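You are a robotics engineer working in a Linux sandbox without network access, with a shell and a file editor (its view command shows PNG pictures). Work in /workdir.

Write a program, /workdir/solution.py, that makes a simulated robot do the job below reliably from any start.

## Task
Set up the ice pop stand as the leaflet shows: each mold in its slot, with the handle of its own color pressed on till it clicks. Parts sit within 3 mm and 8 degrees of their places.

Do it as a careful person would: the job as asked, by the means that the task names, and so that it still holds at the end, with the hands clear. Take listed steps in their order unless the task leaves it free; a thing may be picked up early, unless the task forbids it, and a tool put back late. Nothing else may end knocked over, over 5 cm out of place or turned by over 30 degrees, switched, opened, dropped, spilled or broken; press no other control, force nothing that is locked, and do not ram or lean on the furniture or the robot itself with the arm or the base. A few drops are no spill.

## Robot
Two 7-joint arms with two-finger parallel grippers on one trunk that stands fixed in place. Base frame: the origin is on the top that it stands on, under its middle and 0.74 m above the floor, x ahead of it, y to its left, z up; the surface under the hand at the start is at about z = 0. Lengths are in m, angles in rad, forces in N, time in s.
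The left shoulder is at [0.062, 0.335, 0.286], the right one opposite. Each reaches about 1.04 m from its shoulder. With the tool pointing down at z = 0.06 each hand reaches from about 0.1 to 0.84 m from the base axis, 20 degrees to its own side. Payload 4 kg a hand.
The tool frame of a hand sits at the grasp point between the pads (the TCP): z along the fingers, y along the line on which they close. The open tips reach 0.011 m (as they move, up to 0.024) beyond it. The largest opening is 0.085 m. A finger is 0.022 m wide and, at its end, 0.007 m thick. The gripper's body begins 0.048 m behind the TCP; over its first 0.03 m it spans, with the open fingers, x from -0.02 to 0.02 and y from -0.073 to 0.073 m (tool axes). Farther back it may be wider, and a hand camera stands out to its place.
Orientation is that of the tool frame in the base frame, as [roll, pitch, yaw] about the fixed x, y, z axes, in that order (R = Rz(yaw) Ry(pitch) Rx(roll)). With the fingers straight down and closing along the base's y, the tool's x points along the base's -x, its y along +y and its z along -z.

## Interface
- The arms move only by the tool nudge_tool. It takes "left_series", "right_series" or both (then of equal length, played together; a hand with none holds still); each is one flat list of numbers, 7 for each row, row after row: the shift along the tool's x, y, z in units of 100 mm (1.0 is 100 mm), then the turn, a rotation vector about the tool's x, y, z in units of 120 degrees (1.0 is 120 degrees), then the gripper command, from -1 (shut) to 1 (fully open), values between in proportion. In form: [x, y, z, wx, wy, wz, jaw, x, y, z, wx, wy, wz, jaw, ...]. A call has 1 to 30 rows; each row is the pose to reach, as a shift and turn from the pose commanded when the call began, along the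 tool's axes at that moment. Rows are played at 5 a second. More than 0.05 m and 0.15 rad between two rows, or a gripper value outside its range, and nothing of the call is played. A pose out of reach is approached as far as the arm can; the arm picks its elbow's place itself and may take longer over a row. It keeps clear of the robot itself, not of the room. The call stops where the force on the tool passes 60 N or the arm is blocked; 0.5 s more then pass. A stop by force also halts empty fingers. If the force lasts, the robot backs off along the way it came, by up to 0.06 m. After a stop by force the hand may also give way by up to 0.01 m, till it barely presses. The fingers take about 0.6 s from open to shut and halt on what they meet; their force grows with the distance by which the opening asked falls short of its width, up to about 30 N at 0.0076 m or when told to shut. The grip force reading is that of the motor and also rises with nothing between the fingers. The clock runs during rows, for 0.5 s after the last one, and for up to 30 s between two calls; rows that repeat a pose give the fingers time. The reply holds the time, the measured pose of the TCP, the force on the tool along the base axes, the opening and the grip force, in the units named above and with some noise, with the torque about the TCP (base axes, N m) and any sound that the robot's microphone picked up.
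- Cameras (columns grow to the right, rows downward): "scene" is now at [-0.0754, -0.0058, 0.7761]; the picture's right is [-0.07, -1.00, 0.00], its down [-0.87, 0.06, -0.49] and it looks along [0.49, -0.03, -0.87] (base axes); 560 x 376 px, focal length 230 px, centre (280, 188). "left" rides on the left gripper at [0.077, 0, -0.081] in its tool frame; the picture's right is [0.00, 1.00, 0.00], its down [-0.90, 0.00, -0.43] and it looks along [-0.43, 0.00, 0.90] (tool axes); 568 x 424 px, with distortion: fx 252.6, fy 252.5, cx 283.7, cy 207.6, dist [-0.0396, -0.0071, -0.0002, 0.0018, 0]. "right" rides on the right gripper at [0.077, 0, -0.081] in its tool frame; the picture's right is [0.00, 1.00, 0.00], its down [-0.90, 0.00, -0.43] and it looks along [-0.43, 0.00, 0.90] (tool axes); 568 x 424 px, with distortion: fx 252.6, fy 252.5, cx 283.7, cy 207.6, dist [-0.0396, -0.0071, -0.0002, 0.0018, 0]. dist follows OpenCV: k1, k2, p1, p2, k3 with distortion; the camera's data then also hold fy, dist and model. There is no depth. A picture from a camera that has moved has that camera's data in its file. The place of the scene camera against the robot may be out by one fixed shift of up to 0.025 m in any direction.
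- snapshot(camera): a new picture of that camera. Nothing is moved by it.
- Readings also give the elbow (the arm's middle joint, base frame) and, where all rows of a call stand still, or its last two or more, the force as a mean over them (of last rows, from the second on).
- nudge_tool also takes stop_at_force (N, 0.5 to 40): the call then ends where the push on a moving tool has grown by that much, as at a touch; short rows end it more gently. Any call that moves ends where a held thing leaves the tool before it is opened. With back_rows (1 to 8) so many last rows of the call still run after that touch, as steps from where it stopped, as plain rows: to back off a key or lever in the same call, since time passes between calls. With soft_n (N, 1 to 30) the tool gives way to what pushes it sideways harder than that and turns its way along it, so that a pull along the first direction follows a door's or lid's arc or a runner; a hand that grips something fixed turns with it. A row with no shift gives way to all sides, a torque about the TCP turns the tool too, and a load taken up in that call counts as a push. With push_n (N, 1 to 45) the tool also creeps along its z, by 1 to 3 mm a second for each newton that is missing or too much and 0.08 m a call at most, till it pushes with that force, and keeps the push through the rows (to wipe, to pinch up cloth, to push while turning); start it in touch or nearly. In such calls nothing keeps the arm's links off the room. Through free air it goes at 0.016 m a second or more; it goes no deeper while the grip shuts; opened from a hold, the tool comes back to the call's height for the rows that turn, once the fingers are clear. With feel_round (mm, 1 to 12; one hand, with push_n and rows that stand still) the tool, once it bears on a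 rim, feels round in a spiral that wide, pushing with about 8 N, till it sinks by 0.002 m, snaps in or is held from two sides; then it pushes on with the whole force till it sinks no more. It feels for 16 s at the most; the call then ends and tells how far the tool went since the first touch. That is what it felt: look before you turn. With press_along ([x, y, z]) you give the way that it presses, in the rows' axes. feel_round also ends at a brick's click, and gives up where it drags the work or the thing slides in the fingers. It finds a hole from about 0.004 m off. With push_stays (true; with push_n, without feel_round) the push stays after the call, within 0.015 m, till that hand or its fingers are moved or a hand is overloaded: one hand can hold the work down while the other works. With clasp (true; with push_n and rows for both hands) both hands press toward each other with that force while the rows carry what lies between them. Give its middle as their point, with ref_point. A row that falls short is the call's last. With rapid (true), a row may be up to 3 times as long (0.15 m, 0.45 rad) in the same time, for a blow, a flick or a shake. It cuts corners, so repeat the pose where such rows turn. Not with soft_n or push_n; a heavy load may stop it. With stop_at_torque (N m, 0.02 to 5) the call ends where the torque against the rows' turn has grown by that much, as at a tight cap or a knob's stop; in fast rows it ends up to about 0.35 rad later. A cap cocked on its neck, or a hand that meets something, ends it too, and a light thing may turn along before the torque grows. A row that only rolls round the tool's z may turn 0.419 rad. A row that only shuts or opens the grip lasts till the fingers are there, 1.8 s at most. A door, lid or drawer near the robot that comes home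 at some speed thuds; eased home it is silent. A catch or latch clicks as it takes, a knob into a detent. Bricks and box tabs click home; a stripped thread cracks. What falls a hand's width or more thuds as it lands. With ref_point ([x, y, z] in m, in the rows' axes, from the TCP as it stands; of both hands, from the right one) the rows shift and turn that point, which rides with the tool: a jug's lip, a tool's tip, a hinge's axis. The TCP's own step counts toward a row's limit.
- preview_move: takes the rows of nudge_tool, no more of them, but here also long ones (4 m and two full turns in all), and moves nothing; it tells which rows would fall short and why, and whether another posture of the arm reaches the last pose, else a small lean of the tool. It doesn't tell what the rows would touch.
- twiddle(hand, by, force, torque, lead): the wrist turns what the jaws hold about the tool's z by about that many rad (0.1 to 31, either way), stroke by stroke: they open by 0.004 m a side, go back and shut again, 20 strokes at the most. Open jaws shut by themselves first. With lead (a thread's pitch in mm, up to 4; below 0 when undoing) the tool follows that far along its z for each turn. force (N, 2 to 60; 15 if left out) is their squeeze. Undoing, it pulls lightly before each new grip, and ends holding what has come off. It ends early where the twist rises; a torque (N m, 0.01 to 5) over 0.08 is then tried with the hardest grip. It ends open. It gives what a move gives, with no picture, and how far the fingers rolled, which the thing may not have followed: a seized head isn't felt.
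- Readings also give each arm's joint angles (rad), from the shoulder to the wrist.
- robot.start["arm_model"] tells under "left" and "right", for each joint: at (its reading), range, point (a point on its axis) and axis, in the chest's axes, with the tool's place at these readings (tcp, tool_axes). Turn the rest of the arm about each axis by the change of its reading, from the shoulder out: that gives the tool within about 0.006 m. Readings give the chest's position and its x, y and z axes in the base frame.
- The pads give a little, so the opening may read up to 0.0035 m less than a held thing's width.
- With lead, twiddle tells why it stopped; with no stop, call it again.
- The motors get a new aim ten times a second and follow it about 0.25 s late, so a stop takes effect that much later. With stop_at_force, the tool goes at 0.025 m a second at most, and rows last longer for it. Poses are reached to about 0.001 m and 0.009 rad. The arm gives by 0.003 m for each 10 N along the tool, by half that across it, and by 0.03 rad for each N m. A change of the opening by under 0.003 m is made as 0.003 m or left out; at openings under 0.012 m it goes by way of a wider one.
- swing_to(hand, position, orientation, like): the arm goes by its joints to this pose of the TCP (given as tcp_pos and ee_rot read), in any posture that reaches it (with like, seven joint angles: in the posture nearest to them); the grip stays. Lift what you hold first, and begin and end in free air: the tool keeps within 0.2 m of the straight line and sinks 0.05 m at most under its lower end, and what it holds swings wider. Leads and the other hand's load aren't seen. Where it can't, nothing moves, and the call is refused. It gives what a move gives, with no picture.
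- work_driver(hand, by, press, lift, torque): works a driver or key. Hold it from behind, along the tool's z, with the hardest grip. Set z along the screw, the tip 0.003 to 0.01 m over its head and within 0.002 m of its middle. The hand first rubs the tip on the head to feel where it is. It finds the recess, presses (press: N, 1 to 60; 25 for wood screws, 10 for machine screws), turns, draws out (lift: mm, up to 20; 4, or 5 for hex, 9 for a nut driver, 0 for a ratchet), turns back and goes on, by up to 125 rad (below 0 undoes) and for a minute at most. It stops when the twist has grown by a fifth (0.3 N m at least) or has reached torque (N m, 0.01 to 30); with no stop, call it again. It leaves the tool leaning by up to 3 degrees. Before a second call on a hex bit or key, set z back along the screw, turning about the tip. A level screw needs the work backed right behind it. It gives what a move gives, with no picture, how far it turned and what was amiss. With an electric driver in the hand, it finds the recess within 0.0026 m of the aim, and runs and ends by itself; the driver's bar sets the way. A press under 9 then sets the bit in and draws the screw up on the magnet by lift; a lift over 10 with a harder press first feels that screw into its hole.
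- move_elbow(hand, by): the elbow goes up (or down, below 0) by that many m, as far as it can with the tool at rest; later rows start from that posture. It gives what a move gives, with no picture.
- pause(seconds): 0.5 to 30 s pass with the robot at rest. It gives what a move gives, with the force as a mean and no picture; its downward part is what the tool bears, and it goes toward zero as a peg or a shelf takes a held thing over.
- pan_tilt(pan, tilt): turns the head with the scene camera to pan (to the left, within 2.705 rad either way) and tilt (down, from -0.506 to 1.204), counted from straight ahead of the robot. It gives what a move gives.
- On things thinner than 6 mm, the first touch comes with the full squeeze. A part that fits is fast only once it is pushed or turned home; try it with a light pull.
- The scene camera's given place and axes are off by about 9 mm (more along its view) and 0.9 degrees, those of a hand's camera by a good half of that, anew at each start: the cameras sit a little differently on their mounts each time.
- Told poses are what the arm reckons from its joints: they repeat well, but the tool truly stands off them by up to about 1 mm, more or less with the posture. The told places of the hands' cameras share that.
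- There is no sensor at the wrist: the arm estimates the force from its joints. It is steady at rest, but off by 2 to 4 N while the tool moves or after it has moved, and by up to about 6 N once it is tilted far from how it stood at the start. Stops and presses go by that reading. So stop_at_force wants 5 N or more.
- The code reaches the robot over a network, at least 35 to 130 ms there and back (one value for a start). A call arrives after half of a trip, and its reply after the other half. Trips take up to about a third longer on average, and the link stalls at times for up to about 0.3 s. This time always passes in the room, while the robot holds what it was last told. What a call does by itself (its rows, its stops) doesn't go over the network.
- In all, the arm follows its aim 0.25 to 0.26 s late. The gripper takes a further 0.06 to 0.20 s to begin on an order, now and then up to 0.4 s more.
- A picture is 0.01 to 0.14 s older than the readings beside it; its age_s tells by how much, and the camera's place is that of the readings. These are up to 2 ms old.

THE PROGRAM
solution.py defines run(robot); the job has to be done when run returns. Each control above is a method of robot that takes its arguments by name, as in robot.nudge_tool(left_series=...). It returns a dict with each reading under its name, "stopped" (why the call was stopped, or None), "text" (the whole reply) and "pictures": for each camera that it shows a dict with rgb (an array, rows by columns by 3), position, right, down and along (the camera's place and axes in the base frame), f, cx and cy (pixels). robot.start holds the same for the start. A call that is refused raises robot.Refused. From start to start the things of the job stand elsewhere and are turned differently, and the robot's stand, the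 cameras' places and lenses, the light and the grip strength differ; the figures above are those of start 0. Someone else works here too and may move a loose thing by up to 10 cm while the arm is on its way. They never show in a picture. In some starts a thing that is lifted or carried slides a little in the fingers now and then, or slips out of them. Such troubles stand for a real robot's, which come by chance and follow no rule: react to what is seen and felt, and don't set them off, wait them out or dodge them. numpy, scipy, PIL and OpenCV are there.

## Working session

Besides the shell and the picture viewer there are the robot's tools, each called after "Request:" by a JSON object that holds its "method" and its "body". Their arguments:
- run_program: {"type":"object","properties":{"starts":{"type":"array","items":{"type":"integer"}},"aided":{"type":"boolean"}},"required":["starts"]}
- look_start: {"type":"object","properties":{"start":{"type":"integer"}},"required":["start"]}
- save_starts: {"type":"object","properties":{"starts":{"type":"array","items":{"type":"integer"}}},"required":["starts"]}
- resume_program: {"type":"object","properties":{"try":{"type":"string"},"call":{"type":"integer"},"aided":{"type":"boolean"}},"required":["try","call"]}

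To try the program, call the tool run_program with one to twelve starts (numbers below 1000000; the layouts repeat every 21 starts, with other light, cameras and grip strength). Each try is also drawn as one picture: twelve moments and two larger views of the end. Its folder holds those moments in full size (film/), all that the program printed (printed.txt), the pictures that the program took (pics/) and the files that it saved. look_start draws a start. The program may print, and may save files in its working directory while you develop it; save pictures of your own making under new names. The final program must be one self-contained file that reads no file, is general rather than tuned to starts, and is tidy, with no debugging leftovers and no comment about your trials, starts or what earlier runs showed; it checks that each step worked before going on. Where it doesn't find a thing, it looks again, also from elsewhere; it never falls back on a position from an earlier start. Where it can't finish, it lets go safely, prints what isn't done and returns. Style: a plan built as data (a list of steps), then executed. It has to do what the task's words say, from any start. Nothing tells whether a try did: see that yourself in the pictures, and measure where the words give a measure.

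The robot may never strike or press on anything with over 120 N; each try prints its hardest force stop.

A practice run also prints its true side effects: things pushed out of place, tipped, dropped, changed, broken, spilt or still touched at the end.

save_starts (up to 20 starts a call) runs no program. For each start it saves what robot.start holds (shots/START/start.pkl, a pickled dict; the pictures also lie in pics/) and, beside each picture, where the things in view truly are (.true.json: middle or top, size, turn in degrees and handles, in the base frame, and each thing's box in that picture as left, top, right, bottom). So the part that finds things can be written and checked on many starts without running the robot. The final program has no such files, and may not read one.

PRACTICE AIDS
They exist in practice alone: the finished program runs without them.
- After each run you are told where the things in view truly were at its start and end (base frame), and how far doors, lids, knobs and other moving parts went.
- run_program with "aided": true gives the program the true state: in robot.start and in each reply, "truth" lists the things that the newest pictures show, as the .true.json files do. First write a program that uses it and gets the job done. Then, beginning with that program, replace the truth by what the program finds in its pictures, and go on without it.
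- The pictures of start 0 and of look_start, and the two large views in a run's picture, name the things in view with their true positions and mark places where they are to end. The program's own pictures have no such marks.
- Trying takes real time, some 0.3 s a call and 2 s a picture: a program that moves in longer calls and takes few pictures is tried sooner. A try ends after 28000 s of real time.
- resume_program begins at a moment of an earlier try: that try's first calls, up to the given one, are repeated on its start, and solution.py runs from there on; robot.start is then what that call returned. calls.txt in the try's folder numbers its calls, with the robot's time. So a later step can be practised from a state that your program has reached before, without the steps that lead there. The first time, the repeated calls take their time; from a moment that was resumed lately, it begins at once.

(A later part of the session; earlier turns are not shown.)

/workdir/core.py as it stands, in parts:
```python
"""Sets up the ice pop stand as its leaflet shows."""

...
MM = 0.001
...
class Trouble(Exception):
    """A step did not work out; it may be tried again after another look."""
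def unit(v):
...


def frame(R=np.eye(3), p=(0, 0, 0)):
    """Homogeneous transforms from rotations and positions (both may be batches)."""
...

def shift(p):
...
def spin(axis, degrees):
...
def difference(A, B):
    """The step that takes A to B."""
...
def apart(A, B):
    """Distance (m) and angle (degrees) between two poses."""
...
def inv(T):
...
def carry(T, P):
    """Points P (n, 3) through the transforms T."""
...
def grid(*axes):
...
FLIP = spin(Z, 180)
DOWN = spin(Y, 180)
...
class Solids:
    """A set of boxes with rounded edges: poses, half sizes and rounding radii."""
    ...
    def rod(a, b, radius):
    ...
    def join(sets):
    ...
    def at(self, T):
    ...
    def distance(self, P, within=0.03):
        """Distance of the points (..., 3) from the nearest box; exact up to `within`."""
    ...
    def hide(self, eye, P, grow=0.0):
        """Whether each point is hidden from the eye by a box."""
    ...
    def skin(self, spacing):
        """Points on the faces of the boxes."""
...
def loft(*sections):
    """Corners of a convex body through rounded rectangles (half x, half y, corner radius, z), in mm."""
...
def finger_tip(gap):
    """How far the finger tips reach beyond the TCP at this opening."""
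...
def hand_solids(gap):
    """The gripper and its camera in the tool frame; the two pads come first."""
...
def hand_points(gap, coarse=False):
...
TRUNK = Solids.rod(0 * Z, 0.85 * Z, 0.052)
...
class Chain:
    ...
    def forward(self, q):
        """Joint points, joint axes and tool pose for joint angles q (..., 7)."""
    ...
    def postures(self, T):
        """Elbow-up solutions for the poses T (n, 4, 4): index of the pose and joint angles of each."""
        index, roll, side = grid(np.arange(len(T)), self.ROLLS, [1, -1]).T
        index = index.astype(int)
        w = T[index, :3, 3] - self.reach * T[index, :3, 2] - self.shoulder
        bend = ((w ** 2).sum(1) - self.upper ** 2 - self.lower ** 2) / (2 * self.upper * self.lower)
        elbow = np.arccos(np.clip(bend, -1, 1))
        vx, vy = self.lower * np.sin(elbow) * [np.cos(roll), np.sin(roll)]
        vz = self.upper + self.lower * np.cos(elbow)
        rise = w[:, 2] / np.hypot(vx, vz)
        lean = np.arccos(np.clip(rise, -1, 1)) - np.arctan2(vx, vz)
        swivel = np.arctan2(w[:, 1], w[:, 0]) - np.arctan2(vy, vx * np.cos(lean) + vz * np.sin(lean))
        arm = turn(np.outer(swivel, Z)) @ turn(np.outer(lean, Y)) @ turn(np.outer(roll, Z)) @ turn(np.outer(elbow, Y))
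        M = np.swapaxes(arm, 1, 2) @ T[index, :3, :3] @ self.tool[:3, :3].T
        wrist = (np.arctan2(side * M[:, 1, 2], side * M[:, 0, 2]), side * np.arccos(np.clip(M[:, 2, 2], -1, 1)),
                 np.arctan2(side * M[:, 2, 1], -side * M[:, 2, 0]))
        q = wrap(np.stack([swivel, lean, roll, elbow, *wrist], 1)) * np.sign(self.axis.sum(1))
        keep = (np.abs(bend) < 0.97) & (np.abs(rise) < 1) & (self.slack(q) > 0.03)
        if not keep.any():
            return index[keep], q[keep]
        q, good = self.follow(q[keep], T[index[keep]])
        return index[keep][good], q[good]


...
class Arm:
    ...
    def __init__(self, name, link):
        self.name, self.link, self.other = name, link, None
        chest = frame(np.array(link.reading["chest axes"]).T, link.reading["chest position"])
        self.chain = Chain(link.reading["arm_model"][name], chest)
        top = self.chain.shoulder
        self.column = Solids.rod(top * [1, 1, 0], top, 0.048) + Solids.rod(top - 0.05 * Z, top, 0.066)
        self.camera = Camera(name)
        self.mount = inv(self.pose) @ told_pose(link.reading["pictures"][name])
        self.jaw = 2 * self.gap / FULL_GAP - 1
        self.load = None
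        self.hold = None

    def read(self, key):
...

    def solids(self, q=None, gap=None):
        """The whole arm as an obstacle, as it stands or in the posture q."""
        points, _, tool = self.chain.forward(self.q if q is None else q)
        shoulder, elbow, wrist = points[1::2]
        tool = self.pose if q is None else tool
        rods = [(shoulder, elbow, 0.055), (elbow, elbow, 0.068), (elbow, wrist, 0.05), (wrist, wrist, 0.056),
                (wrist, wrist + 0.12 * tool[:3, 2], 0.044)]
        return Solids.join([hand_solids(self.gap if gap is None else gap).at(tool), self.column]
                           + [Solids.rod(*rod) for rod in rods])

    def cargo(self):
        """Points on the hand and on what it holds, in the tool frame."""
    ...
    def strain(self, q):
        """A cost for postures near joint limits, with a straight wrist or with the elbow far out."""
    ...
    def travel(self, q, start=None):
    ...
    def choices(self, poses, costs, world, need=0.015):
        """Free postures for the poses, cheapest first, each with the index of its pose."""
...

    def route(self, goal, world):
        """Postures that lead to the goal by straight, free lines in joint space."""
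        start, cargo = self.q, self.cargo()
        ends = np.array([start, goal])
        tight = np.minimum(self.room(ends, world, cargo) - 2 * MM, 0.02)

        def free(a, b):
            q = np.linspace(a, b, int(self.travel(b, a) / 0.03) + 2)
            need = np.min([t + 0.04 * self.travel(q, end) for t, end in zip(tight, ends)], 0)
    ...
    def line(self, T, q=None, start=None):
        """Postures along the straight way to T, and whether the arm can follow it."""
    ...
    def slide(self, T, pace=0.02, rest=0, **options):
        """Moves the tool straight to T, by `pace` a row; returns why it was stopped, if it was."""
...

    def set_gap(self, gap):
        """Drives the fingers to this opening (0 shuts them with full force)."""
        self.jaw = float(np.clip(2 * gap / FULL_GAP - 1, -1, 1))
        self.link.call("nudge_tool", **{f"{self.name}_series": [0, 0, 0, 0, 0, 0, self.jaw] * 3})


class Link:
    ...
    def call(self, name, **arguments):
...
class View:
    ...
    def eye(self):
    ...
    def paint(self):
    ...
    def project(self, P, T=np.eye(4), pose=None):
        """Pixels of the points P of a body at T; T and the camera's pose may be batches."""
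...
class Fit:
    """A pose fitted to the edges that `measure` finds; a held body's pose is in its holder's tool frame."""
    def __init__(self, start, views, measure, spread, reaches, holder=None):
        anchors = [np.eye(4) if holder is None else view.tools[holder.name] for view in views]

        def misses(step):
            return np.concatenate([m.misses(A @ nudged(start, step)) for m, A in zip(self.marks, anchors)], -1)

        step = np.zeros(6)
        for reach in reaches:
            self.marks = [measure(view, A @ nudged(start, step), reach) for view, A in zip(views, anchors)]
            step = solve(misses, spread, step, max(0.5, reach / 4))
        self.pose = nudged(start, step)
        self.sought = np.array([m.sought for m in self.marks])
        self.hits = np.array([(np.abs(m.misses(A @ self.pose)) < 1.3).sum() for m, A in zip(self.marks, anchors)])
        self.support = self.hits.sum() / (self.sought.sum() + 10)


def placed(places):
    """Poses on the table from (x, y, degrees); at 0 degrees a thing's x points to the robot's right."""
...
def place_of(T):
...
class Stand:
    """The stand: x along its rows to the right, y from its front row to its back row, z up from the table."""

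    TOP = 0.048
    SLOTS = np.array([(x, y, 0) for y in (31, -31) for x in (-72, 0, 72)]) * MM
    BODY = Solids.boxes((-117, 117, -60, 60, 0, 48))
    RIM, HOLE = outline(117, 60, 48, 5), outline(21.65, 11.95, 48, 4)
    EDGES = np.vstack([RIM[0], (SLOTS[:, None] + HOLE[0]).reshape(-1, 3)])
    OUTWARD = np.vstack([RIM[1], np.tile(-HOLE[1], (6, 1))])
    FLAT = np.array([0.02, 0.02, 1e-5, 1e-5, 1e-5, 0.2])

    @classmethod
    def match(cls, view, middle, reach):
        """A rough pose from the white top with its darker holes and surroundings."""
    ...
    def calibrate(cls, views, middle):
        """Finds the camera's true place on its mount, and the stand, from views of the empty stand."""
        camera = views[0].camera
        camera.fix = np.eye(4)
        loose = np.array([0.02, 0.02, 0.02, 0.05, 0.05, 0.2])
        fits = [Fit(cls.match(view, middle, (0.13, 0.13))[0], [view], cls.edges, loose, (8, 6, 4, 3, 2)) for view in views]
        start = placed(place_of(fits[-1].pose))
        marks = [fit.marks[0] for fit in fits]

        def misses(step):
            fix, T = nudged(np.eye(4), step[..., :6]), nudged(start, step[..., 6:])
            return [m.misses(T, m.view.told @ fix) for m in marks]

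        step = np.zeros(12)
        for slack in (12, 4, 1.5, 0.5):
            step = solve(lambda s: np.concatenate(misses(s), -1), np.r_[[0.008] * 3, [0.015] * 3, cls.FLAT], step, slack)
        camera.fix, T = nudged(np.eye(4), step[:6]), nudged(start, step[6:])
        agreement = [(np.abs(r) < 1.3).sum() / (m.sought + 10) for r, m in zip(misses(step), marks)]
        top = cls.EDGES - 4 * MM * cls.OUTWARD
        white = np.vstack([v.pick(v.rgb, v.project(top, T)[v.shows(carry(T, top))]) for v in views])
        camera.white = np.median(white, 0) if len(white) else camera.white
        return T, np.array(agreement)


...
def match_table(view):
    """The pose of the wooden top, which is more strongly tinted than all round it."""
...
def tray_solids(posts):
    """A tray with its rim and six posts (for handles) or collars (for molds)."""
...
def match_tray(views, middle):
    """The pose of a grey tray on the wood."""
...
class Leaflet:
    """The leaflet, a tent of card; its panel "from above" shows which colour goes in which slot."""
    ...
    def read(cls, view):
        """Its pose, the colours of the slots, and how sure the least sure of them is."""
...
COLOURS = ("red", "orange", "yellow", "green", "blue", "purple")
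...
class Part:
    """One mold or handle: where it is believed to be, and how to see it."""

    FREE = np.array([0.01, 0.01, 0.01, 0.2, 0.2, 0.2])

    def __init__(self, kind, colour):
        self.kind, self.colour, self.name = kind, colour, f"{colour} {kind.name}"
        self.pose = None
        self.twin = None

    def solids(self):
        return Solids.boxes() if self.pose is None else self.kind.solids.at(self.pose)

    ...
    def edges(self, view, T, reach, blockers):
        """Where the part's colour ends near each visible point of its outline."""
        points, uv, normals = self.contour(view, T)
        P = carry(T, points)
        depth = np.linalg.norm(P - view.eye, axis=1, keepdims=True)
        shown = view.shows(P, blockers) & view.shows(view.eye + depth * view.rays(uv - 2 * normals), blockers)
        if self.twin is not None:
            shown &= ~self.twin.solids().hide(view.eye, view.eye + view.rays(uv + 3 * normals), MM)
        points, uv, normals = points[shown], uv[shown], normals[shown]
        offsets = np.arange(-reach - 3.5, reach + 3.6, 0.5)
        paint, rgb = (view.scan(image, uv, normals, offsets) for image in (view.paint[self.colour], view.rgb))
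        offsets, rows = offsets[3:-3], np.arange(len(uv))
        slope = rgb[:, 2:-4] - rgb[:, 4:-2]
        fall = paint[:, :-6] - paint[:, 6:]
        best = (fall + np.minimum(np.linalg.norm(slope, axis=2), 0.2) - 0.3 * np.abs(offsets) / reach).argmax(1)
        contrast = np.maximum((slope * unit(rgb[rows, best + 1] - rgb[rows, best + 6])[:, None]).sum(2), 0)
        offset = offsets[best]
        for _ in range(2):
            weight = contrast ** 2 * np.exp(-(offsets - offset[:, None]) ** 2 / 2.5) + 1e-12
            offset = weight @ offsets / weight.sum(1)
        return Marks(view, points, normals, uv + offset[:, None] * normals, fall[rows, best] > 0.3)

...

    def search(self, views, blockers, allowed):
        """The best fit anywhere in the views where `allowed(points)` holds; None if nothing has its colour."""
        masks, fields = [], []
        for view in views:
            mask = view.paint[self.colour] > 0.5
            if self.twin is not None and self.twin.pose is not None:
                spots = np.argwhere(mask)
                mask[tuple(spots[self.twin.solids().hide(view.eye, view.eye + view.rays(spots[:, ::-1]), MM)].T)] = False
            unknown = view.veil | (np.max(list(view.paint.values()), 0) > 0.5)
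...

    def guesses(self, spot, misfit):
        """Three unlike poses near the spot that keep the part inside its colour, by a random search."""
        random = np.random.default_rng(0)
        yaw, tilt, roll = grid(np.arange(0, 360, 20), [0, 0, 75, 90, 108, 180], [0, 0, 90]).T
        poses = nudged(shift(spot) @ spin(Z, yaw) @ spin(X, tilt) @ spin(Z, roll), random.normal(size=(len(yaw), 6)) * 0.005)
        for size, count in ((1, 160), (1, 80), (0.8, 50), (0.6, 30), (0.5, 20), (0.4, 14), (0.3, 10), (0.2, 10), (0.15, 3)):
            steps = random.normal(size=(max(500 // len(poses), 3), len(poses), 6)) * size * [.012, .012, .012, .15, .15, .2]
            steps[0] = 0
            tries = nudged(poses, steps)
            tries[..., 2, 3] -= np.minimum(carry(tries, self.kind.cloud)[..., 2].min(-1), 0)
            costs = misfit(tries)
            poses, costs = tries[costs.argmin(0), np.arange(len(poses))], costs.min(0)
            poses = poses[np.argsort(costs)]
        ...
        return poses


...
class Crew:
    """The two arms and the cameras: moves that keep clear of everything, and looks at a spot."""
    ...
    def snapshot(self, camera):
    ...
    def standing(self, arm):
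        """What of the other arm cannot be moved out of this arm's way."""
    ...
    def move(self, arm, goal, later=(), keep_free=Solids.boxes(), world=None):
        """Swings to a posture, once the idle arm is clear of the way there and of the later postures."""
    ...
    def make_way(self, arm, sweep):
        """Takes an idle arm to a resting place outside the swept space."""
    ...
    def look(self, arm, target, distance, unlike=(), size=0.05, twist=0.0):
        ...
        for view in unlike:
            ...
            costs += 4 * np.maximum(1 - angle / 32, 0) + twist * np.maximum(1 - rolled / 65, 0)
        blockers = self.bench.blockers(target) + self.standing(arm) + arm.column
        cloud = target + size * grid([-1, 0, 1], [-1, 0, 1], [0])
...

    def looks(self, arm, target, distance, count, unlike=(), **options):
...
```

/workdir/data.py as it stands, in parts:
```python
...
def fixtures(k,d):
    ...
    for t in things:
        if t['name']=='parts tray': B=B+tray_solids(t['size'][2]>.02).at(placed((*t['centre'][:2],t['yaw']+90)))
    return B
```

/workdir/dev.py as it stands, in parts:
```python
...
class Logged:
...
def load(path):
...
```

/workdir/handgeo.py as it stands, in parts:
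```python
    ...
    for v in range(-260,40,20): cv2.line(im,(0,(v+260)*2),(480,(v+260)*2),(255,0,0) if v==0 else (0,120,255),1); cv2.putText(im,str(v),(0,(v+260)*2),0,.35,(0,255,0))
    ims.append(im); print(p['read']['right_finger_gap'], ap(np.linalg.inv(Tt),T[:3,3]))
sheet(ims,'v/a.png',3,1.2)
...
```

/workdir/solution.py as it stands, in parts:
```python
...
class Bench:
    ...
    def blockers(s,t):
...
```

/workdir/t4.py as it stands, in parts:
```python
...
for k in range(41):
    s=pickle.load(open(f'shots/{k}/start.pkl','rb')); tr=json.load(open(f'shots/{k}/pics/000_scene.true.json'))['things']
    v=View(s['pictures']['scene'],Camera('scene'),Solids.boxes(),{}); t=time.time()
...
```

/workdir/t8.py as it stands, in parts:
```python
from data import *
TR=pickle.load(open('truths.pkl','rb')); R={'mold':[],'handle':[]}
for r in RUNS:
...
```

```bash
cd /workdir; cat > src/h_kinds.py <<'E'
# ---------------------------------------------------------------- molds and handles

class Kind:
    """The shape of a part about its middle (z up when installed, x along its width) and the ways to grip it.

    Sizes are in mm from the part's lower end. A pinch is (closing axis, height, width, depths of the
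    finger tips beyond it, cost, whether the part can be installed with it). `pauses` are the heights
    above its seat at which the part is looked at on its way in.
    """

    def __init__(self, name, length, hulls, boxes, pinches, pauses):
        self.name, self.length, self.pauses = name, length * MM, np.array(pauses) * MM
        middle = Z * self.length / 2
        self.hulls = [loft(*sections) - middle for sections in hulls]
        self.solids = Solids.boxes(*boxes).at(shift(-middle))
        self.skin = self.solids.skin(0.012)
        corners = np.vstack([hull[1::4] for hull in self.hulls])
        self.cloud = np.vstack([corners * [0.85, 0.8, 0.98], np.outer(np.linspace(-0.8, 0.8, 9), middle)])
        grasps = []
        for axis, height, width, depths, cost, final in pinches:
            for lean, depth, side in grid(np.arange(-168, 181, 12), depths, [0, 180]):
                T = (shift(height * MM * Z - middle) @ spin(axis, lean) @ spin(Z, side + 90 * axis[0]) @ DOWN
                     @ shift((depth * MM - finger_tip(width * MM)) * Z))
                grasps.append((T, width * MM, cost + (max(depths) - depth) / 8, final and abs(lean) < 40, abs(lean)))
        self.grasps, self.widths, self.costs, self.final, self.leans = map(np.array, zip(*grasps))


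MOLD = Kind("mold", 82,
            hulls=[[(18.5, 8.5, 3, 0), (23, 13, 5, 82)]],
            boxes=[(-20, 20, -10, 10, 0, 28), (-21.5, 21.5, -11.5, 11.5, 28, 55), (-23, 23, -13, 13, 55, 82)],
            pinches=[(Y, 74, 26, [14], 0, True), (X, 74, 46, [14], 1, True),
                     (X, 18, 40, [5, 8, 12], 0.3, False), (X, 32, 41.5, [5, 8, 12], 0, False),
                     (Y, 18, 20, [8, 14], 0.3, False), (Y, 32, 21.5, [8, 14], 0, False)],
            pauses=[53])
HANDLE = Kind("handle", 102,
              hulls=[[(4, 1.5, 1, 0), (6, 2, 1.5, 4), (6, 2, 1.5, 50)],
                     [(17.5, 8, 3, 49), (19.5, 9.5, 3, 51), (19.5, 9.5, 3, 56)],
                     [(25, 15, 3, 55), (27, 17, 3, 61)],
                     [(8, 4.75, 4, 60), (11.5, 5.3, 4, 90), (10.5, 5.3, 4, 97.5), (6, 4, 2, 102)]],
              boxes=[(-6, 6, -2, 2, 0, 49), (-19.5, 19.5, -9.5, 9.5, 49, 55), (-27, 27, -17, 17, 55, 61),
                     (-9.5, 9.5, -5, 5, 61, 78), (-11.5, 11.5, -5.3, 5.3, 78, 102)],
              pinches=[(Y, 86, 10.6, [16, 19], 0, True), (X, 86, 23, [16, 19], 2.5, True),
                       (X, 57, 54, [2, 7, 12], 0, False), (Y, 57, 34, [2, 7, 12], 0, False),
                       *((X, z, 12, [5, 7, 10], cost, False) for z, cost in ((12, 1.2), (22, 0.7), (31, 0.4))),
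                       *((Y, z, 4, [5, 7, 10], cost, False) for z, cost in ((12, 1.2), (22, 0.7), (31, 0.4)))],
              pauses=[65, 16])
E
python3 - <<'E'
s=open('/workdir/src/i_parts.py').read()
s=s.replace('''    FREE = np.array([0.01, 0.01, 0.01, 0.2, 0.2, 0.2])
''','''    # How far a pose may be from its estimate: anywhere, where it was last seen, or between the pads.
    FREE = np.array([0.01, 0.01, 0.01, 0.2, 0.2, 0.2])
    KNOWN = np.array([0.001, 0.001, 0.001, 0.03, 0.03, 0.03])
    HELD = np.array([0.004, 0.001, 0.004, 0.04, 0.12, 0.04])
''')
s=s.replace('''        self.pose = None
        self.twin = None
''','''        self.place = self.last_seen = self.holder = self.twin = self.slot = None
        self.installed = False

    @property
    def pose(self):
        return self.place if self.holder is None else self.holder.pose @ self.holder.hold

    def lose(self):
        if self.pose is not None:
            self.last_seen = self.pose[:3, 3] * [1, 1, 0]
        if self.holder is not None:
            self.holder.load = None
        self.place, self.holder, self.installed = None, None, False
''')
old=s[s.index('    def search(self'):s.index('    def guesses(')]
new='''    def traces(self, views):
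        """Masks of the part's colour, and a function that tells how far poses stick out of them."""
        masks, fields = [], []
        for view in views:
            mask = view.paint[self.colour] > 0.5
            spots = np.argwhere(mask)
            twin = self.twin.solids().hide(view.eye, view.eye + view.rays(spots[:, ::-1]), MM)
            mask[tuple(spots[twin].T)] = False
            unknown = view.veil | (np.max(list(view.paint.values()), 0) > 0.5)
            mask = cv2.morphologyEx((mask & ~view.veil).astype(np.uint8), cv2.MORPH_OPEN, np.ones((2, 2)))
            mask = cv2.morphologyEx(mask, cv2.MORPH_CLOSE, np.ones((3, 3)))
            field = 1 - 1 / (1 + cv2.distanceTransform(1 - mask, cv2.DIST_L2, 3) / 4)
            field[unknown] = np.minimum(field[unknown], 0.5)
            field[[0, -1]] = field[:, [0, -1]] = 0.5
            masks.append(mask)
            fields.append(field)

        def misfit(T, points=self.kind.cloud):
            return np.mean([view.pick(field, view.project(points, T)).mean(-1) for view, field in zip(views, fields)], 0)

        return masks, misfit

    def search(self, views, blockers, allowed):
        """The best fit anywhere in the views where `allowed(points)` holds; None if nothing has its colour."""
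        masks, misfit = self.traces(views)
        spots = []
        for view, mask in zip(views, masks):
            _, _, stats, middles = cv2.connectedComponentsWithStats(mask)
            rays = view.rays(middles[1:][stats[1:, cv2.CC_STAT_AREA] > 60])
            rays = rays[rays[:, 2] < -0.15]
            spots += [view.eye + rays * (height - view.eye[2]) / rays[:, 2:] for height in np.arange(0.015, 0.13, 0.012)]
        spots = np.vstack(spots)
        spots = spots[allowed(spots)]
        spots = spots[np.argsort(misfit(shift(spots), 0.006 * grid([-1, 1], [-1, 1], [-1, 1])))]
        fits = []
        while len(spots) and len(fits) < 12 and not any(fit.support > 0.75 for fit in fits):
            fits += [self.fit(T, views, blockers) for T in self.guesses(spots[0], misfit)]
            spots = spots[np.linalg.norm(spots - spots[0], axis=1) > 0.04]
        return max(fits, key=lambda fit: fit.merit, default=None)

    def fit_held(self, views, blockers):
        """The part's pose in the hand, sought more widely if it is not where it was."""
        arm = self.holder
        fits = [self.fit(arm.hold, views, blockers, self.HELD, holder=arm)]
        if fits[0].support < 0.7:
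            x, z, angle = grid([-0.012, 0, 0.012], [-0.012, 0, 0.012], np.arange(-45, 46, 15)).T
            pads = shift(0.012 * Z)
            holds = np.concatenate([shift(np.c_[x, 0 * x, z]) @ pads @ spin(Y, angle) @ inv(pads) @ arm.hold,
                                    inv(self.kind.grasps[np.abs(self.kind.widths - arm.gap - 0.002) < 0.004])])
            misfit = self.traces(views[-1:])[1](views[-1].tools[arm.name] @ holds)
            fits += [self.fit(T, views, blockers, self.HELD, (14, 10, 6, 3, 2), arm) for T in holds[np.argsort(misfit)[:10]]]
        return max(fits, key=lambda fit: fit.merit * (1.1 if fit is fits[0] else 1))

'''
s=s.replace(old,new)
s=s.replace('''        if self.twin is not None:
            shown &= ~self.twin.solids()''','''        shown &= ~self.twin.solids()''')
open('/workdir/src/i_parts.py','w').write(s)
s=open('/workdir/src/e_view.py').read()
s=s.replace('''        self.support = self.hits.sum() / (self.sought.sum() + 10)
''','''        self.support = self.hits.sum() / (self.sought.sum() + 10)
        self.merit = self.hits.sum() * self.support ** 2
''')
open('/workdir/src/e_view.py','w').write(s)
E
cat > src/j_bench.py <<'E'
# ---------------------------------------------------------------- what is known of the work place

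class Bench:
    """The poses of everything on the table, and the obstacles that follow from them."""

    OVERHEAD = 0.11

    def __init__(self):
        self.table = self.stand = self.leaflet = None
        self.trays = []
        self.parts = [Part(kind, colour) for kind in (MOLD, HANDLE) for colour in COLOURS]
        for part, twin in zip(self.parts, self.parts[6:] + self.parts[:6]):
            part.twin = twin

    def walls(self):
        """The trunk, the head, the leaflet and the room: nothing goes high up, or past the table's back or right edge."""
        x, y = self.table[:2, 3] / MM
        head = np.array([-0.05, 0, 0.78])
        unread = Solids.boxes((x + 140, x + 370, y - 290, y + 290, 0, 150), (x + 200, x + 310, y - 290, y + 290, 0, 275))
        return Solids.join([TRUNK, Solids.rod(head, head, 0.11), unread if self.leaflet is None else Leaflet.BODY.at(self.leaflet),
                            Solids.boxes((-900, 1200, -1200, 1200, 840, 1000), (x + 385, 1200, -1200, 1200, -100, 1000),
                                         (-900, 1200, y - 575, -1200, -100, 1000))])

    def airspace(self):
        """The obstacles for travelling, which happens above everything that may stand on the table."""
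        layer = Solids.boxes((-100, 800, -900, 900, -100, self.OVERHEAD / MM))
        return Solids.join([self.walls(), layer] + [part.solids() for part in self.parts if part.holder is None])

    def ground(self):
        return Solids.join([Solids.boxes((-100, 800, -900, 900, -100, 0))] + [tray[:1] for tray in self.trays])

    def fixtures(self):
        return Solids.join([Stand.BODY.at(self.stand)] + [tray[1:] for tray in self.trays])

    def things(self, *without):
        return Solids.join([self.fixtures()] + [part.solids() for part in self.parts if part not in without])

    def on_table(self, P):
        x, y, _ = carry(inv(self.table), P).T
        return (np.abs(x) < 0.57) & (np.abs(y) < 0.4) & (self.walls().distance(P) > 0.004)

    def move_stand(self, T):
        for part in self.parts:
            if part.installed:
                part.place = T @ inv(self.stand) @ part.place
        self.stand = T

    def seat(self, part, like=None):
        """Where the part belongs; of its two ways round, the one nearer to the pose `like`."""
        T = self.stand @ shift(Stand.SLOTS[part.slot] + (Stand.FLOOR + MOLD.length / 2) * Z)
        if part.kind is HANDLE:
            T = (part.twin.pose if part.twin.installed else T) @ shift(0.037 * Z)
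        return T @ FLIP if like is not None and T[:3, 0] @ like[:3, 0] < 0 else T
E
python3 - <<'E'
s=open('/workdir/src/f_stand.py').read()
s=s.replace("    TOP = 0.048\n","    TOP, FLOOR = 0.048, 0.004\n")
open('/workdir/src/f_stand.py','w').write(s)
s=open('/workdir/src/k_crew.py').read()
s=s.replace("blockers = self.bench.blockers(target) + self.standing(arm) + arm.column","blockers = self.bench.walls() + self.standing(arm) + arm.column")
open('/workdir/src/k_crew.py','w').write(s)
s=open('/workdir/src/d_arm.py').read()
s=s.replace('''    def route(self, goal, world):''','''    def ways(self, poses, costs, backs, world, need=0.008):
        """For the poses, cheapest first: their index and free postures from the shift `backs` away up to them."""
        for k, q in islice(self.choices(poses, costs, world, need), 150):
            path, good = self.line(shift(backs[k]) @ poses[k], q)
            if good and self.room(path, world, self.cargo()).min() > need:
                yield k, np.vstack([path[::-1], q])

    def route(self, goal, world):''')
s=s.replace('''        self.load = None
        self.hold = None
''','''        self.load = self.hold = self.way_back = None
''')
s=s.replace('''        return Solids.join([hand_solids(self.gap if gap is None else gap).at(tool), self.column]
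                           + [Solids.rod(*rod) for rod in rods])''','''        return Solids.join([hand_solids(self.gap).at(tool), self.column] + [Solids.rod(*rod) for rod in rods])''').replace("def solids(self, q=None, gap=None):","def solids(self, q=None):")
s=s.replace('''    def set_gap(self''','''    def take(self, part, hold):
        if part.holder is not None:
            part.holder.load = None
        self.load, self.hold, part.holder, part.installed = part, hold, self, False

    def release(self, gap):
        part = self.load
        part.place, part.holder, self.load = part.pose, None, None
        self.set_gap(gap)

    def set_gap(self''')
open('/workdir/src/d_arm.py','w').write(s)
E
cat > src/l_planner.py <<'E'
# ---------------------------------------------------------------- choosing grasps

SIDE_ROOM = 0.005


def hand_room(poses, widths, obstacles, backs=(0, 0.012, 0.03, 0.055, 0.085)):
    """How far the hand, opened for these widths, stays from the obstacles on its way along z to each pose."""
    room = np.zeros(len(poses))
    for width in np.unique(widths):
        gap = width + 2 * SIDE_ROOM
        points = hand_points(gap)
        steps = np.r_[finger_tip(width) - finger_tip(gap), -np.array(backs[1:])]
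        points = np.vstack([points[points[:, 2] > -0.13 + 0.9 * min(-step, 0.08)] + step * Z for step in steps])
        room[widths == width] = obstacles.distance(carry(poses[widths == width], points), 0.008).min(1)
    return room


def squeeze_cost(room):
    """A cost that rises as the free room shrinks."""
    return np.interp(room, [-0.004, 0, 0.002, 0.005], [30, 10, 2.5, 0])


class Planner:
    """Chooses how to pick a part up, how to pass it to the other hand, and how to bring it to its seat."""

    def __init__(self, crew):
        self.crew, self.bench = crew, crew.bench

    def world(self, arm):
        return self.bench.walls() + self.crew.standing(arm)

    def rise(self, points):
        """How far the points must go up to be above everything on the table."""
        return np.maximum(self.bench.OVERHEAD + 0.025 - points[..., 2].min(-1), 0.03)

    def grasp_costs(self, part, keep):
        """Tool poses for the part's grasps `keep` and their costs, infinite where the hand does not fit."""
        kind, bench = part.kind, self.bench
        poses, widths = part.pose @ kind.grasps[keep], kind.widths[keep]
        costs = kind.costs[keep] + 4 * (1 + poses[:, 2, 2]) + np.where(kind.final[keep], kind.leans[keep] / 30, 4)
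        costs[hand_room(poses, widths, bench.ground(), [0]) < 1.8 * MM] = np.inf
        costs[hand_room(poses, widths, part.solids(), [0, 0.02]) < 2.5 * MM] = np.inf
        open_ = np.isfinite(costs)
        room = hand_room(poses[open_], widths[open_], bench.things(part))
        costs[open_] += np.where(room > -2 * MM, squeeze_cost(room), np.inf)
        return poses, costs

    def lift(self, part, tool):
        """The shift that takes the part up and out from among its neighbours, and its cost."""
        lean, around = np.r_[[[0, 0]], grid([20, 40], np.arange(0, 360, 45))].T
        ways = (spin(Z, around) @ spin(Y, lean))[:, :3, 2]
        points = np.vstack([carry(part.pose, part.kind.skin), carry(tool, hand_solids(0.02)[:4].skin(0.01))])
        things = self.bench.things(part)
        at_rest = np.minimum(things.distance(points, 0.005), 0.003)
        swept = points + (ways[:, None] * np.arange(0.006, 0.09, 0.006)[:, None])[:, :, None]
        costs = lean / 20 + np.maximum(at_rest - things.distance(swept, 0.005), 0).max((1, 2)) / MM * 1.5
        best = costs.argmin()
        return ways[best] * self.rise(points) / ways[best, 2], costs[best]

    def way_in(self, arm, part, hold):
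        """Postures from above the stand down to the part's seat, for the part held so; None if there are none."""
        seat = self.bench.seat(part)
        poses = np.array([seat, seat @ FLIP]) @ inv(hold)
        width = 2 * np.abs(carry(hold, part.kind.grasps[part.kind.final, :3, 3][:1])[0, 1]) + part.kind.widths[0]
        poses = poses[(poses[:, 2, 2] < -0.68)]
        rise = np.tile(self.rise(carry(seat, part.kind.skin)) * Z, (2, 1))
        return next((path for _, path in arm.ways(poses, np.zeros(2), rise, self.world(arm))), None)

    def picks(self, part, arms):
        """Ways to pick the part up, cheapest first: (cost, arm, grasp, postures on the way down)."""
        kind = part.kind
        keep = np.flatnonzero((part.pose @ kind.grasps)[:, 2, 2] < -0.64)
        poses, costs = self.grasp_costs(part, keep)
        keep, poses, costs = (a[np.isfinite(costs)] for a in (keep, poses, costs))
        tips = poses[:, :3, 3] + 0.024 * poses[:, :3, 2]
        backs = poses[:, :3, 2] / poses[:, 2:3, 2] * self.rise(tips[:, None])[:, None]
        options = []
        for arm in arms:
            found = 0
            for k, path in arm.ways(poses, costs, backs, self.world(arm)):
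                lift, cost = self.lift(part, poses[k])
                out, good = arm.line(shift(lift) @ poses[k], path[-1])
                if not good or arm.room(out, self.world(arm), arm.cargo()).min() < 0.005:
                    continue
                cost += costs[k] + arm.strain(path[-1]) + 0.5 * arm.travel(path[0])
                if kind.final[keep[k]] and self.way_in(arm, part, inv(kind.grasps[keep[k]])) is None:
                    cost += 20
                options.append((cost, arm, keep[k], np.vstack([path, out])))
                found += 1
                if found == 6:
                    break
        return sorted(options, key=lambda option: option[0])

    def meeting(self, giver):
        """Where the other hand takes the giver's part: its grasp, the giver's posture and the taker's way in."""
        part, taker = giver.load, giver.other
        kind = part.kind
        keep = np.flatnonzero(kind.final)
        rivals = hand_solids(giver.gap + 2 * SIDE_ROOM) + hand_solids(giver.gap)
        room = hand_room(giver.hold @ kind.grasps[keep], kind.widths[keep], rivals)
        costs = kind.costs[keep] + kind.leans[keep] / 10 + squeeze_cost(room - 0.003)
        usable = [k for k in keep[np.argsort(costs)][np.sort(costs) < 12]]
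        usable = list(islice((k for k in usable if self.way_in(taker, part, inv(kind.grasps[k])) is not None), 2))
        random = np.random.default_rng(0)
        world = self.bench.airspace()
        for k in usable:
            to_taker = giver.hold @ kind.grasps[k]
            places = random.uniform([0.2, -0.35, 0.18], [0.45, 0.35, 0.34], (6000, 3))
            gives = frame(Rotation.random(6000, random_state=random).as_matrix(), places)
            takes = gives @ to_taker
            inward = np.sign(giver.chain.shoulder[1]) * (takes[:, 1, 2] - gives[:, 1, 2])
            fair = (gives[:, 2, 2] < 0.1) & (takes[:, 2, 2] < 0.1) & (inward > 0.5)
            gives, takes = gives[fair], takes[fair]
            (i, q), (j, p) = giver.chain.postures(gives), taker.chain.postures(takes)
            best = np.full(len(takes), np.inf)
            np.minimum.at(best, j, taker.strain(p) + 0.5 * taker.travel(p))
            for n, goal in islice(giver.choices(gives, best + 12 * gives[:, 2, 3], world + taker.column), 25):
                out, good = giver.line(gives[n] @ shift(-0.07 * Z), goal)
                if not good or giver.room(out, world + taker.column, hand_points(giver.gap, coarse=True)).min() < 0.01:
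                    continue
                body = giver.solids(goal)[10:] + giver.solids(out[-1])[10:]
                for _, path in taker.ways(takes[n:n + 1], np.zeros(1), -0.07 * takes[n:n + 1, :3, 2], world + body):
                    return k, goal, path
        raise Trouble(f"no way to pass the {part.name} to the other hand")
E
cat > src/m_job.py <<'E'
# ---------------------------------------------------------------- the job

TOUCH = 8.0
BACK, FRONT = (2, 1, 0), (5, 4, 3)


def note(*a):
    pass


class Job:
    def __init__(self, robot):
        self.bench = Bench()
        self.crew = Crew(robot, self.bench)
        self.planner = Planner(self.crew)
        self.head_error = np.eye(4)

    # ---- getting to know the place

    def find_table(self):
        view = self.crew.snapshot(self.crew.head)
        stand, sure = Stand.match(view, (0.33, 0), (0.16, 0.32))
        table, also = match_table(view)
        if sure < 0.7 or also < 0.3:
            self.crew.link.call("pan_tilt", pan=0.0, tilt=1.1)
            raise Trouble("the stand or the table is not in the picture")
        self.bench.stand, self.bench.table, self.first_guess = stand, table, stand
        self.crew.head.white = Stand.white([view], stand)

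    def calibrate(self, name):
        arm, bench = getattr(self.crew, name), self.bench
        middle = bench.stand[:3, 3] + Stand.TOP * Z
        views = self.crew.looks(arm, middle, 0.22, 3, size=0.08, twist=-3)
        views += self.crew.looks(arm, middle, 0.22, 2, views, size=0.08, twist=3)
        stand, agreement = Stand.calibrate(views, middle[:2])
        note("calibrated", name, difference(np.eye(4), arm.camera.fix) * [1e3, 1e3, 1e3, 57, 57, 57], place_of(stand) * [1e3, 1e3, 1], agreement)
        if agreement.min() < 0.55:
            raise Trouble("the views of the stand do not agree")
        if bench.stand is self.first_guess:
            self.head_error = shift(stand[:3, 3] - bench.stand[:3, 3])
            bench.table = self.head_error @ bench.table
        bench.stand = stand

    def read_leaflet(self):
        crew, bench = self.crew, self.bench
        sight = Solids.join(Solids.rod(np.array([0, 0, 0.75]), bench.table[:3, 3] + [0.2, y, 0.06], 0.05)
                            for y in (-0.25, -0.15, -0.05))
        for arm in crew.arms:
            if arm.room(arm.q[None], sight, arm.cargo())[0] < 0:
                crew.make_way(arm, sight)
        pose, colours, sure = Leaflet.read(crew.snapshot(crew.head))
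        note("leaflet", place_of(pose), colours, sure)
        if sure < 0.25:
            raise Trouble("the leaflet cannot be read")
        bench.leaflet = self.head_error @ pose
        for part in bench.parts:
            part.slot = colours.index(part.colour)

    def survey(self):
        bench = self.bench
        trays = []
        for arm, side in zip(self.crew.arms[::-1], (-1, 1)):
            middle = bench.table[:3, 3] + [-0.02, side * 0.29, 0.03]
            views = self.crew.looks(arm, middle, 0.3, 3, size=0.1)
            tray, sure = match_tray(views, middle[:2])
            note("tray", place_of(tray), sure)
            if sure < 0.3:
                raise Trouble("a tray is not to be seen")
            trays.append(tray)
            bench.trays = [tray_solids(True).at(T) for T in trays]
            self.recognise(views)
        self.find_lost()
        handles = np.mean([part.pose[:3, 3] for part in bench.parts if part.kind is HANDLE and part.pose is not None], 0)
        nearest = min(trays, key=lambda T: np.linalg.norm(T[:3, 3] - handles))
        bench.trays = [tray_solids(T is nearest).at(T) for T in trays]

    def recognise(self, views):
        """Searches the views for the parts whose place is unknown; returns spots that deserve a closer look."""
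        hints = []
        for part in self.bench.parts:
            if part.pose is None:
                fit = part.search(views, self.bench.things(part), self.bench.on_table)
                if fit is None or not self.bench.on_table(fit.pose[None, :3, 3])[0]:
                    continue
                note("search", part.name, fit.pose[:3, 3] * 1000, fit.pose[:3, 2], round(fit.support, 2), fit.hits)
                if fit.support > 0.6 and (fit.hits >= 20).sum() >= 2:
                    part.place = fit.pose
                elif fit.support > 0.3:
                    hints.append((part, fit.pose[:3, 3] * [1, 1, 0]))
        for part, spot in hints:
            part.last_seen = spot

    def find_lost(self):
        """Looks for lost parts: where they were last glimpsed, then all over the table."""
        bench = self.bench
        spots = list(carry(bench.table, grid([-0.42, -0.21, 0, 0.21, 0.42], [-0.2, 0.08], [0]))) + list(
            carry(bench.table, grid([-0.38, 0.38], [0.26], [0])))
        for _ in range(20):
            lost = [part for part in bench.parts if part.pose is None]
            if not lost or not spots:
                return
            hinted = [part for part in lost if part.last_seen is not None]
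            if hinted:
                spot = hinted[0].last_seen
                hinted[0].last_seen = None
            else:
                spot = spots.pop(0)
            spots.sort(key=lambda other: np.linalg.norm(other - spot))
            arm = min(self.crew.arms, key=lambda a: np.linalg.norm(a.chain.shoulder - spot) + (a.load is not None))
            with suppress(Trouble):
                self.recognise(self.crew.looks(arm, spot + 0.03 * Z, 0.26, 3, size=0.07))

    # ---- keeping track

    def check_around(self, views, spot):
        """Brings the loose parts near the spot up to date; raises if one has gone."""
        gone = []
        for part in self.bench.parts:
            if part.holder is None and part.pose is not None and not part.installed and apart(part.pose, spot)[0] < 0.2:
                fit = part.fit(part.pose, views, self.bench.things(part), Part.KNOWN)
                note("  around", part.name, difference(part.pose, fit.pose) * [1e3, 1e3, 1e3, 57, 57, 57], round(fit.support, 2), fit.sought)
                if fit.support > 0.55:
                    part.place = fit.pose
                elif fit.sought[-1] > 25 and fit.hits[-1] < 0.3 * fit.sought[-1]:
                    part.lose()
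                    gone.append(part.name)
        if gone:
            raise Trouble(f"moved: {', '.join(gone)}")

    def check_hold(self, arm, views):
        """Measures how the part lies in the hand; raises if it is no longer there."""
        part = arm.load
        fit = part.fit_held(views, self.bench.things(part)) if arm.gap > 0.4 * MM else None
        if fit is not None:
            note("  hold", part.name, difference(arm.hold, fit.pose) * [1e3, 1e3, 1e3, 57, 57, 57], round(fit.support, 2), fit.sought, round(arm.gap * 1000, 1))
        if fit is not None and fit.support > 0.4:
            arm.hold = fit.pose
        elif arm.gap < 0.003:
            part.lose()
            raise Trouble(f"the {part.name} is not in the hand")

    def check_stand(self, view):
        """Measures where the stand is; raises if it has been moved."""
        bench = self.bench
        edges = partial(Stand.edges, blockers=Solids.join(part.solids() for part in bench.parts))
        fit = Fit(bench.stand, [view], edges, Stand.FLAT / 10, (6, 3, 2))
        note("  stand", difference(bench.stand, fit.pose) * [1e3, 1e3, 1e3, 57, 57, 57], round(fit.support, 2), fit.sought)
        if fit.support > 0.5:
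            return bench.move_stand(fit.pose)
        fit = Fit(Stand.match(view, bench.stand[:2, 3], (0.13, 0.13))[0], [view], edges, Stand.FLAT, (12, 8, 5, 3, 2))
        if fit.support > 0.5:
            bench.move_stand(fit.pose)
        raise Trouble("the stand is not where it was")

    # ---- handling

    def back_out(self):
        """Takes the hands back up the way they came."""
        for arm in self.crew.arms:
            while arm.way_back:
                arm.slide(arm.way_back.pop())

    def pick(self, part):
        crew, kind = self.crew, part.kind
        options = self.planner.picks(part, crew.arms)
        if not options:
            raise Trouble(f"the {part.name} cannot be gripped")
        cost, arm, grasp, path = options[0]
        note("pick", part.name, arm.name, round(cost, 1), "width", kind.widths[grasp], "at", kind.grasps[grasp][:3, 3] * 1000, "tool z", (part.pose @ kind.grasps[grasp])[:3, 2])
        arm.set_gap(kind.widths[grasp] + 2 * SIDE_ROOM)
        crew.move(arm, path[0], path[::2])
        views = [crew.snapshot(arm.camera)]
        self.check_around(views, part.pose)
        arm.way_back = [arm.pose]
        if arm.slide(part.pose @ kind.grasps[grasp] @ shift(-0.04 * Z)):
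            raise Trouble("the hand met something")
        arm.way_back.append(arm.pose)
        views.append(crew.snapshot(arm.camera))
        self.check_around(views, part.pose)
        target = part.pose @ kind.grasps[grasp]
        floor = hand_room(target[None], kind.widths[[grasp]], self.bench.ground(), [0])[0]
        target = shift(max(1.5 * MM - floor, 0) * Z) @ target
        arm.slide(target @ shift(-0.036 * Z))
        arm.slide(target, 0.005, stop_at_force=TOUCH)
        note("  down", crew.link.stopped, difference(target, arm.pose) * [1e3, 1e3, 1e3, 57, 57, 57])
        if apart(arm.pose, target)[0] > 0.004:
            raise Trouble("the fingers met something")
        lift = self.planner.lift(part, arm.pose)[0]
        arm.set_gap(0)
        note("  shut", round(arm.gap * 1000, 1), arm.read("grasp_force"))
        if not -0.005 < arm.gap - kind.widths[grasp] < 0.003:
            arm.set_gap(kind.widths[grasp] + 2 * SIDE_ROOM)
            part.lose()
            raise Trouble(f"the fingers missed the {part.name}")
        arm.take(part, inv(arm.pose) @ part.pose)
        arm.way_back = [shift(lift) @ arm.pose]
        arm.slide(shift(0.04 * unit(lift)) @ arm.pose, 0.008)
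        self.back_out()
        self.check_hold(arm, [crew.snapshot(arm.camera)])

    def hand_over(self, giver):
        crew, part, taker = self.crew, giver.load, giver.other
        grasp, goal, path = self.planner.meeting(giver)
        width = part.kind.widths[grasp]
        note("hand over at", giver.chain.forward(goal)[2][:3, 3], giver.chain.forward(goal)[2][:3, 2], taker.chain.forward(path[-1])[2][:3, 2], part.kind.leans[grasp], width)
        crew.move(giver, goal)
        taker.set_gap(width + 3 * SIDE_ROOM)
        crew.move(taker, path[0], world=self.bench.airspace() + part.solids())
        taker.way_back = [taker.pose]
        self.check_hold(giver, [crew.snapshot(giver.camera), crew.snapshot(taker.camera)])
        taker.slide(part.pose @ part.kind.grasps[grasp] @ shift(-0.045 * Z))
        self.check_hold(giver, [crew.snapshot(giver.camera), crew.snapshot(taker.camera)])
        target = part.pose @ part.kind.grasps[grasp]
        taker.slide(target @ shift(-0.042 * Z))
        taker.slide(target, 0.005, stop_at_force=TOUCH)
        note("  in", crew.link.stopped, difference(target, taker.pose) * [1e3, 1e3, 1e3, 57, 57, 57])
        if apart(taker.pose, target)[0] > 0.004:
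            raise Trouble("the taking hand met something")
        taker.set_gap(0)
        note("  shut", round(taker.gap * 1000, 1), taker.read("ft_force"), giver.read("ft_force"))
        if not -0.005 < taker.gap - width < 0.003:
            taker.set_gap(width + 3 * SIDE_ROOM)
            raise Trouble(f"the other hand missed the {part.name}")
        taker.take(part, inv(taker.pose) @ part.pose)
        taker.way_back = []
        giver.set_gap(giver.gap + 0.003 + 2 * SIDE_ROOM)
        giver.slide(giver.pose @ shift(-0.07 * Z))
        self.check_hold(taker, [crew.snapshot(giver.camera), crew.snapshot(taker.camera)])

    def put_in(self, arm, path):
        crew, bench, part = self.crew, self.bench, arm.load

        def aim(height):
            return shift(height * Z) @ bench.seat(part, part.pose) @ inv(arm.hold)

        def look():
            view = crew.snapshot(arm.camera)
            self.check_hold(arm, [view])
            self.check_stand(view)

        crew.move(arm, path[0], path[::2])
        look()
        top = arm.pose
        arm.way_back = [top]
        for height in part.kind.pauses:
            if arm.slide(aim(height), 0.012, **({"stop_at_force": TOUCH} if height < 0.05 else {})):
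                raise Trouble(f"the {part.name} met something")
            look()
            arm.slide(aim(height))
        arm.slide(aim(-0.004), 0.005, stop_at_force=TOUCH)
        note("  seat", crew.link.stopped, difference(bench.seat(part, part.pose), part.pose) * [1e3, 1e3, 1e3, 57, 57, 57], arm.read("ft_force"), crew.link.text[:150].split("\n")[0], [k for k in crew.link.reading if 'sound' in k])
        if part.kind is HANDLE:
            for force in (15, 25, 35):
                arm.slide(shift(-0.015 * Z) @ arm.pose, 0.002, stop_at_force=force)
                note("  press", force, crew.link.stopped, difference(bench.seat(part, part.pose), part.pose) * [1e3, 1e3, 1e3, 57, 57, 57], arm.read("ft_force"), crew.link.text[:150].split("\n")[0])
                if "click" in crew.link.text:
                    break
        arm.release(arm.gap + 0.002 + 2 * SIDE_ROOM)
        arm.way_back.append(arm.pose @ shift(-0.04 * Z))
        self.back_out()
        view = crew.snapshot(arm.camera)
        fit = part.fit(part.pose, [view], bench.things(part), Part.KNOWN)
        note("  after", difference(bench.seat(part, fit.pose), fit.pose) * [1e3, 1e3, 1e3, 57, 57, 57], round(fit.support, 2), fit.sought)
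        part.place, part.installed = bench.seat(part), True

    def install(self, part):
        self.find_lost()
        if part.pose is None:
            raise Trouble(f"the {part.name} is nowhere to be seen")
        if part.holder is None:
            self.pick(part)
        path = self.planner.way_in(part.holder, part, part.holder.hold)
        if path is None:
            self.hand_over(part.holder)
            path = self.planner.way_in(part.holder, part, part.holder.hold)
        if path is None:
            raise Trouble(f"the {part.name} cannot be brought to its place")
        self.put_in(part.holder, path)

    def fill(self, kind, slots):
        for slot in slots:
            part = next(p for p in self.bench.parts if p.kind is kind and p.slot == slot)
            if not part.installed:
                self.install(part)


PLAN = [
    ("find the table and the stand", Job.find_table, ()),
    ("calibrate the left hand's camera", Job.calibrate, ("left",)),
    ("calibrate the right hand's camera", Job.calibrate, ("right",)),
    ("read the leaflet", Job.read_leaflet, ()),
    ("find the trays and the parts", Job.survey, ()),
    ("put the back row's molds in", Job.fill, (MOLD, BACK)),
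    ("put the front row's molds in", Job.fill, (MOLD, FRONT)),
    ("press the back row's handles on", Job.fill, (HANDLE, BACK)),
    ("press the front row's handles on", Job.fill, (HANDLE, FRONT)),
]


def run(robot):
    job = Job(robot)
    for title, action, arguments in PLAN:
        for attempt in range(5):
            try:
                action(job, *arguments)
                break
            except Trouble as trouble:
                print(f"{title}: {trouble}")
                job.back_out()
        else:
            print("not done:", title)
            return
E
python3 - <<'E'
s=open('/workdir/src/f_stand.py').read()
old=s[s.index('        top = cls.EDGES - 4 * MM'):]
s=s.replace(old,'''        camera.white = cls.white(views, T)
        return T, np.array(agreement)

    @classmethod
    def white(cls, views, T):
        """The colour in which the views show its white top."""
        top = cls.EDGES - 4 * MM * cls.OUTWARD
        return np.median(np.vstack([view.pick(view.rgb, view.project(top, T)) for view in views]), 0).clip(0.1)
''')
open('/workdir/src/f_stand.py','w').write(s)
s=open('/workdir/src/l_planner.py').read()
s=s.replace('''        width = 2 * np.abs(carry(hold, part.kind.grasps[part.kind.final, :3, 3][:1])[0, 1]) + part.kind.widths[0]
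''','')
open('/workdir/src/l_planner.py','w').write(s)
s=open('/workdir/src/c_kin.py').read()
s=s.replace('''        index, roll, side = grid(''','''        if not len(T):
            return np.zeros(0, int), np.zeros((0, 7))
        index, roll, side = grid(''')
open('/workdir/src/c_kin.py','w').write(s)
E
cat > mkdev.sh <<'E'
#!/bin/sh
# development solution: core + logging
cd /workdir; ./build.sh; cat core.py devtail.py > solution.py
E
cat > devtail.py <<'E'


import sys, time, traceback; sys.path.insert(0, '/workdir')
from dev import Logged
np.set_printoptions(precision=1, suppress=True, linewidth=200)
_run = run
def run(robot):
    global note, print
    robot = Logged(robot); log = open('notes.txt', 'w'); say = __builtins__['print'] if isinstance(__builtins__, dict) else __builtins__.print
    def note(*a):
        say(f'[{robot.n} {time.process_time():.0f}]', *a, file=log, flush=True)
    def print(*a):
        note('!!', *a); say(*a)
    try: _run(robot)
    except Exception: note(traceback.format_exc()); raise
E
chmod +x mkdev.sh; ./mkdev.sh
cat > t9.py <<'E'
# offline planner check on all layouts from the true poses
from core import *
import pickle,json,time,sys,glob
np.set_printoptions(precision=2,suppress=True,linewidth=170)
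for k in [int(a) for a in sys.argv[1:]] or range(21):
    s=pickle.load(open(f'shots/{k}/start.pkl','rb')); things=[]
    for f in glob.glob(f'shots/{k}/pics/*.true.json')+glob.glob(f'shots/{k+21}/pics/*.true.json'): things+=json.load(open(f))['things']
    class R: start=s
    job=Job(R); b=job.bench; seen=[]; n={'mold':0,'handle':0}
    TR=pickle.load(open('truths.pkl','rb')); tr=[v for r,v in TR.items() if int(r.split('start')[1])==k]
    for t in things:
        if any(np.allclose(t['centre'],c,atol=.005) for c in seen): continue
        seen.append(t['centre']); P=placed((*t['centre'][:2],t['yaw']+90))
        if t['name']=='ice pop stand': b.stand=P; b.table=P@shift((0,0.02,0))
        if t['name']=='leaflet': b.leaflet=P
        if t['name']=='parts tray': b.trays.append(tray_solids(t['size'][2]>.02).at(P))
    for p in b.parts:
        p.slot=COLOURS.index(p.colour)
        for nme,c,T in tr[0]:
            if nme==p.kind.name and c==p.colour: p.place=T
    out=[]; t0=time.time()
    for kind,row in((MOLD,BACK),(MOLD,FRONT),(HANDLE,BACK),(HANDLE,FRONT)):
        for slot in row:
            p=next(p for p in b.parts if p.kind is kind and p.slot==slot)
            if p.pose is not None:
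                o=job.planner.picks(p,job.crew.arms)
                if not o: out.append(p.colour[0]+':NONE')
                else:
                    c,arm,g,path=o[0]; txt=f"{p.colour[0]}:{arm.name[0]}{c:.0f}w{kind.widths[g]*1000:.0f}t{np.degrees(np.arccos(-(p.pose@kind.grasps[g])[2,2])):.0f}"
                    arm.take(p,inv(kind.grasps[g])); job.crew.link.reading[arm.name+'_finger_gap']=kind.widths[g]; job.crew.link.reading[arm.other.name+'_finger_gap']=0.025
                    if not kind.final[g]:
                        try: kk,goal,path=job.planner.meeting(arm); txt+=f'H{kind.leans[kk]:.0f}'
                        except Trouble as e: txt+='NOMEET'
                    arm.load=None; p.holder=None; out.append(txt)
            p.place=b.seat(p); p.installed=True
    print(k,*out,round(time.time()-t0))
E
python3 t9.py 1 2 3 4 5 6 7 8 9 10 11 12 13 14
```

```text
Traceback (most recent call last):
  File "/workdir/t9.py", line 26, in <module>
    o=job.planner.picks(p,job.crew.arms)
  File "/workdir/core.py", line 1181, in picks
    poses, costs = self.grasp_costs(part, keep)
                   ~~~~~~~~~~~~~~~~^^^^^^^^^^^^
  File "/workdir/core.py", line 1150, in grasp_costs
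    costs[hand_room(poses, widths, bench.ground(), [0]) < 1.8 * MM] = np.inf
          ~~~~~~~~~^^^^^^^^^^^^^^^^^^^^^^^^^^^^^^^^^^^^
  File "/workdir/core.py", line 1120, in hand_room
    points = hand_points(gap)
  File "/workdir/core.py", line 192, in hand_points
    return hand_solids(gap).skin(0.04 if coarse else MM * np.r_[[5.5] * 4, 11, 11, [20] * 11])
           ~~~~~~~~~~~~~~~~~~~~~^^^^^^^^^^^^^^^^^^^^^^^^^^^^^^^^^^^^^^^^^^^^^^^^^^^^^^^^^^^^^^
  File "/workdir/core.py", line 162, in skin
    for T, half, step in zip(self.T, self.half, np.broadcast_to(spacing, len(self.T))):
                                                ~~~~~~~~~~~~~~~^^^^^^^^^^^^^^^^^^^^^^
ValueError: operands could not be broadcast together with remapped shapes [original->remapped]: (17,)  and requested shape (15,)
```

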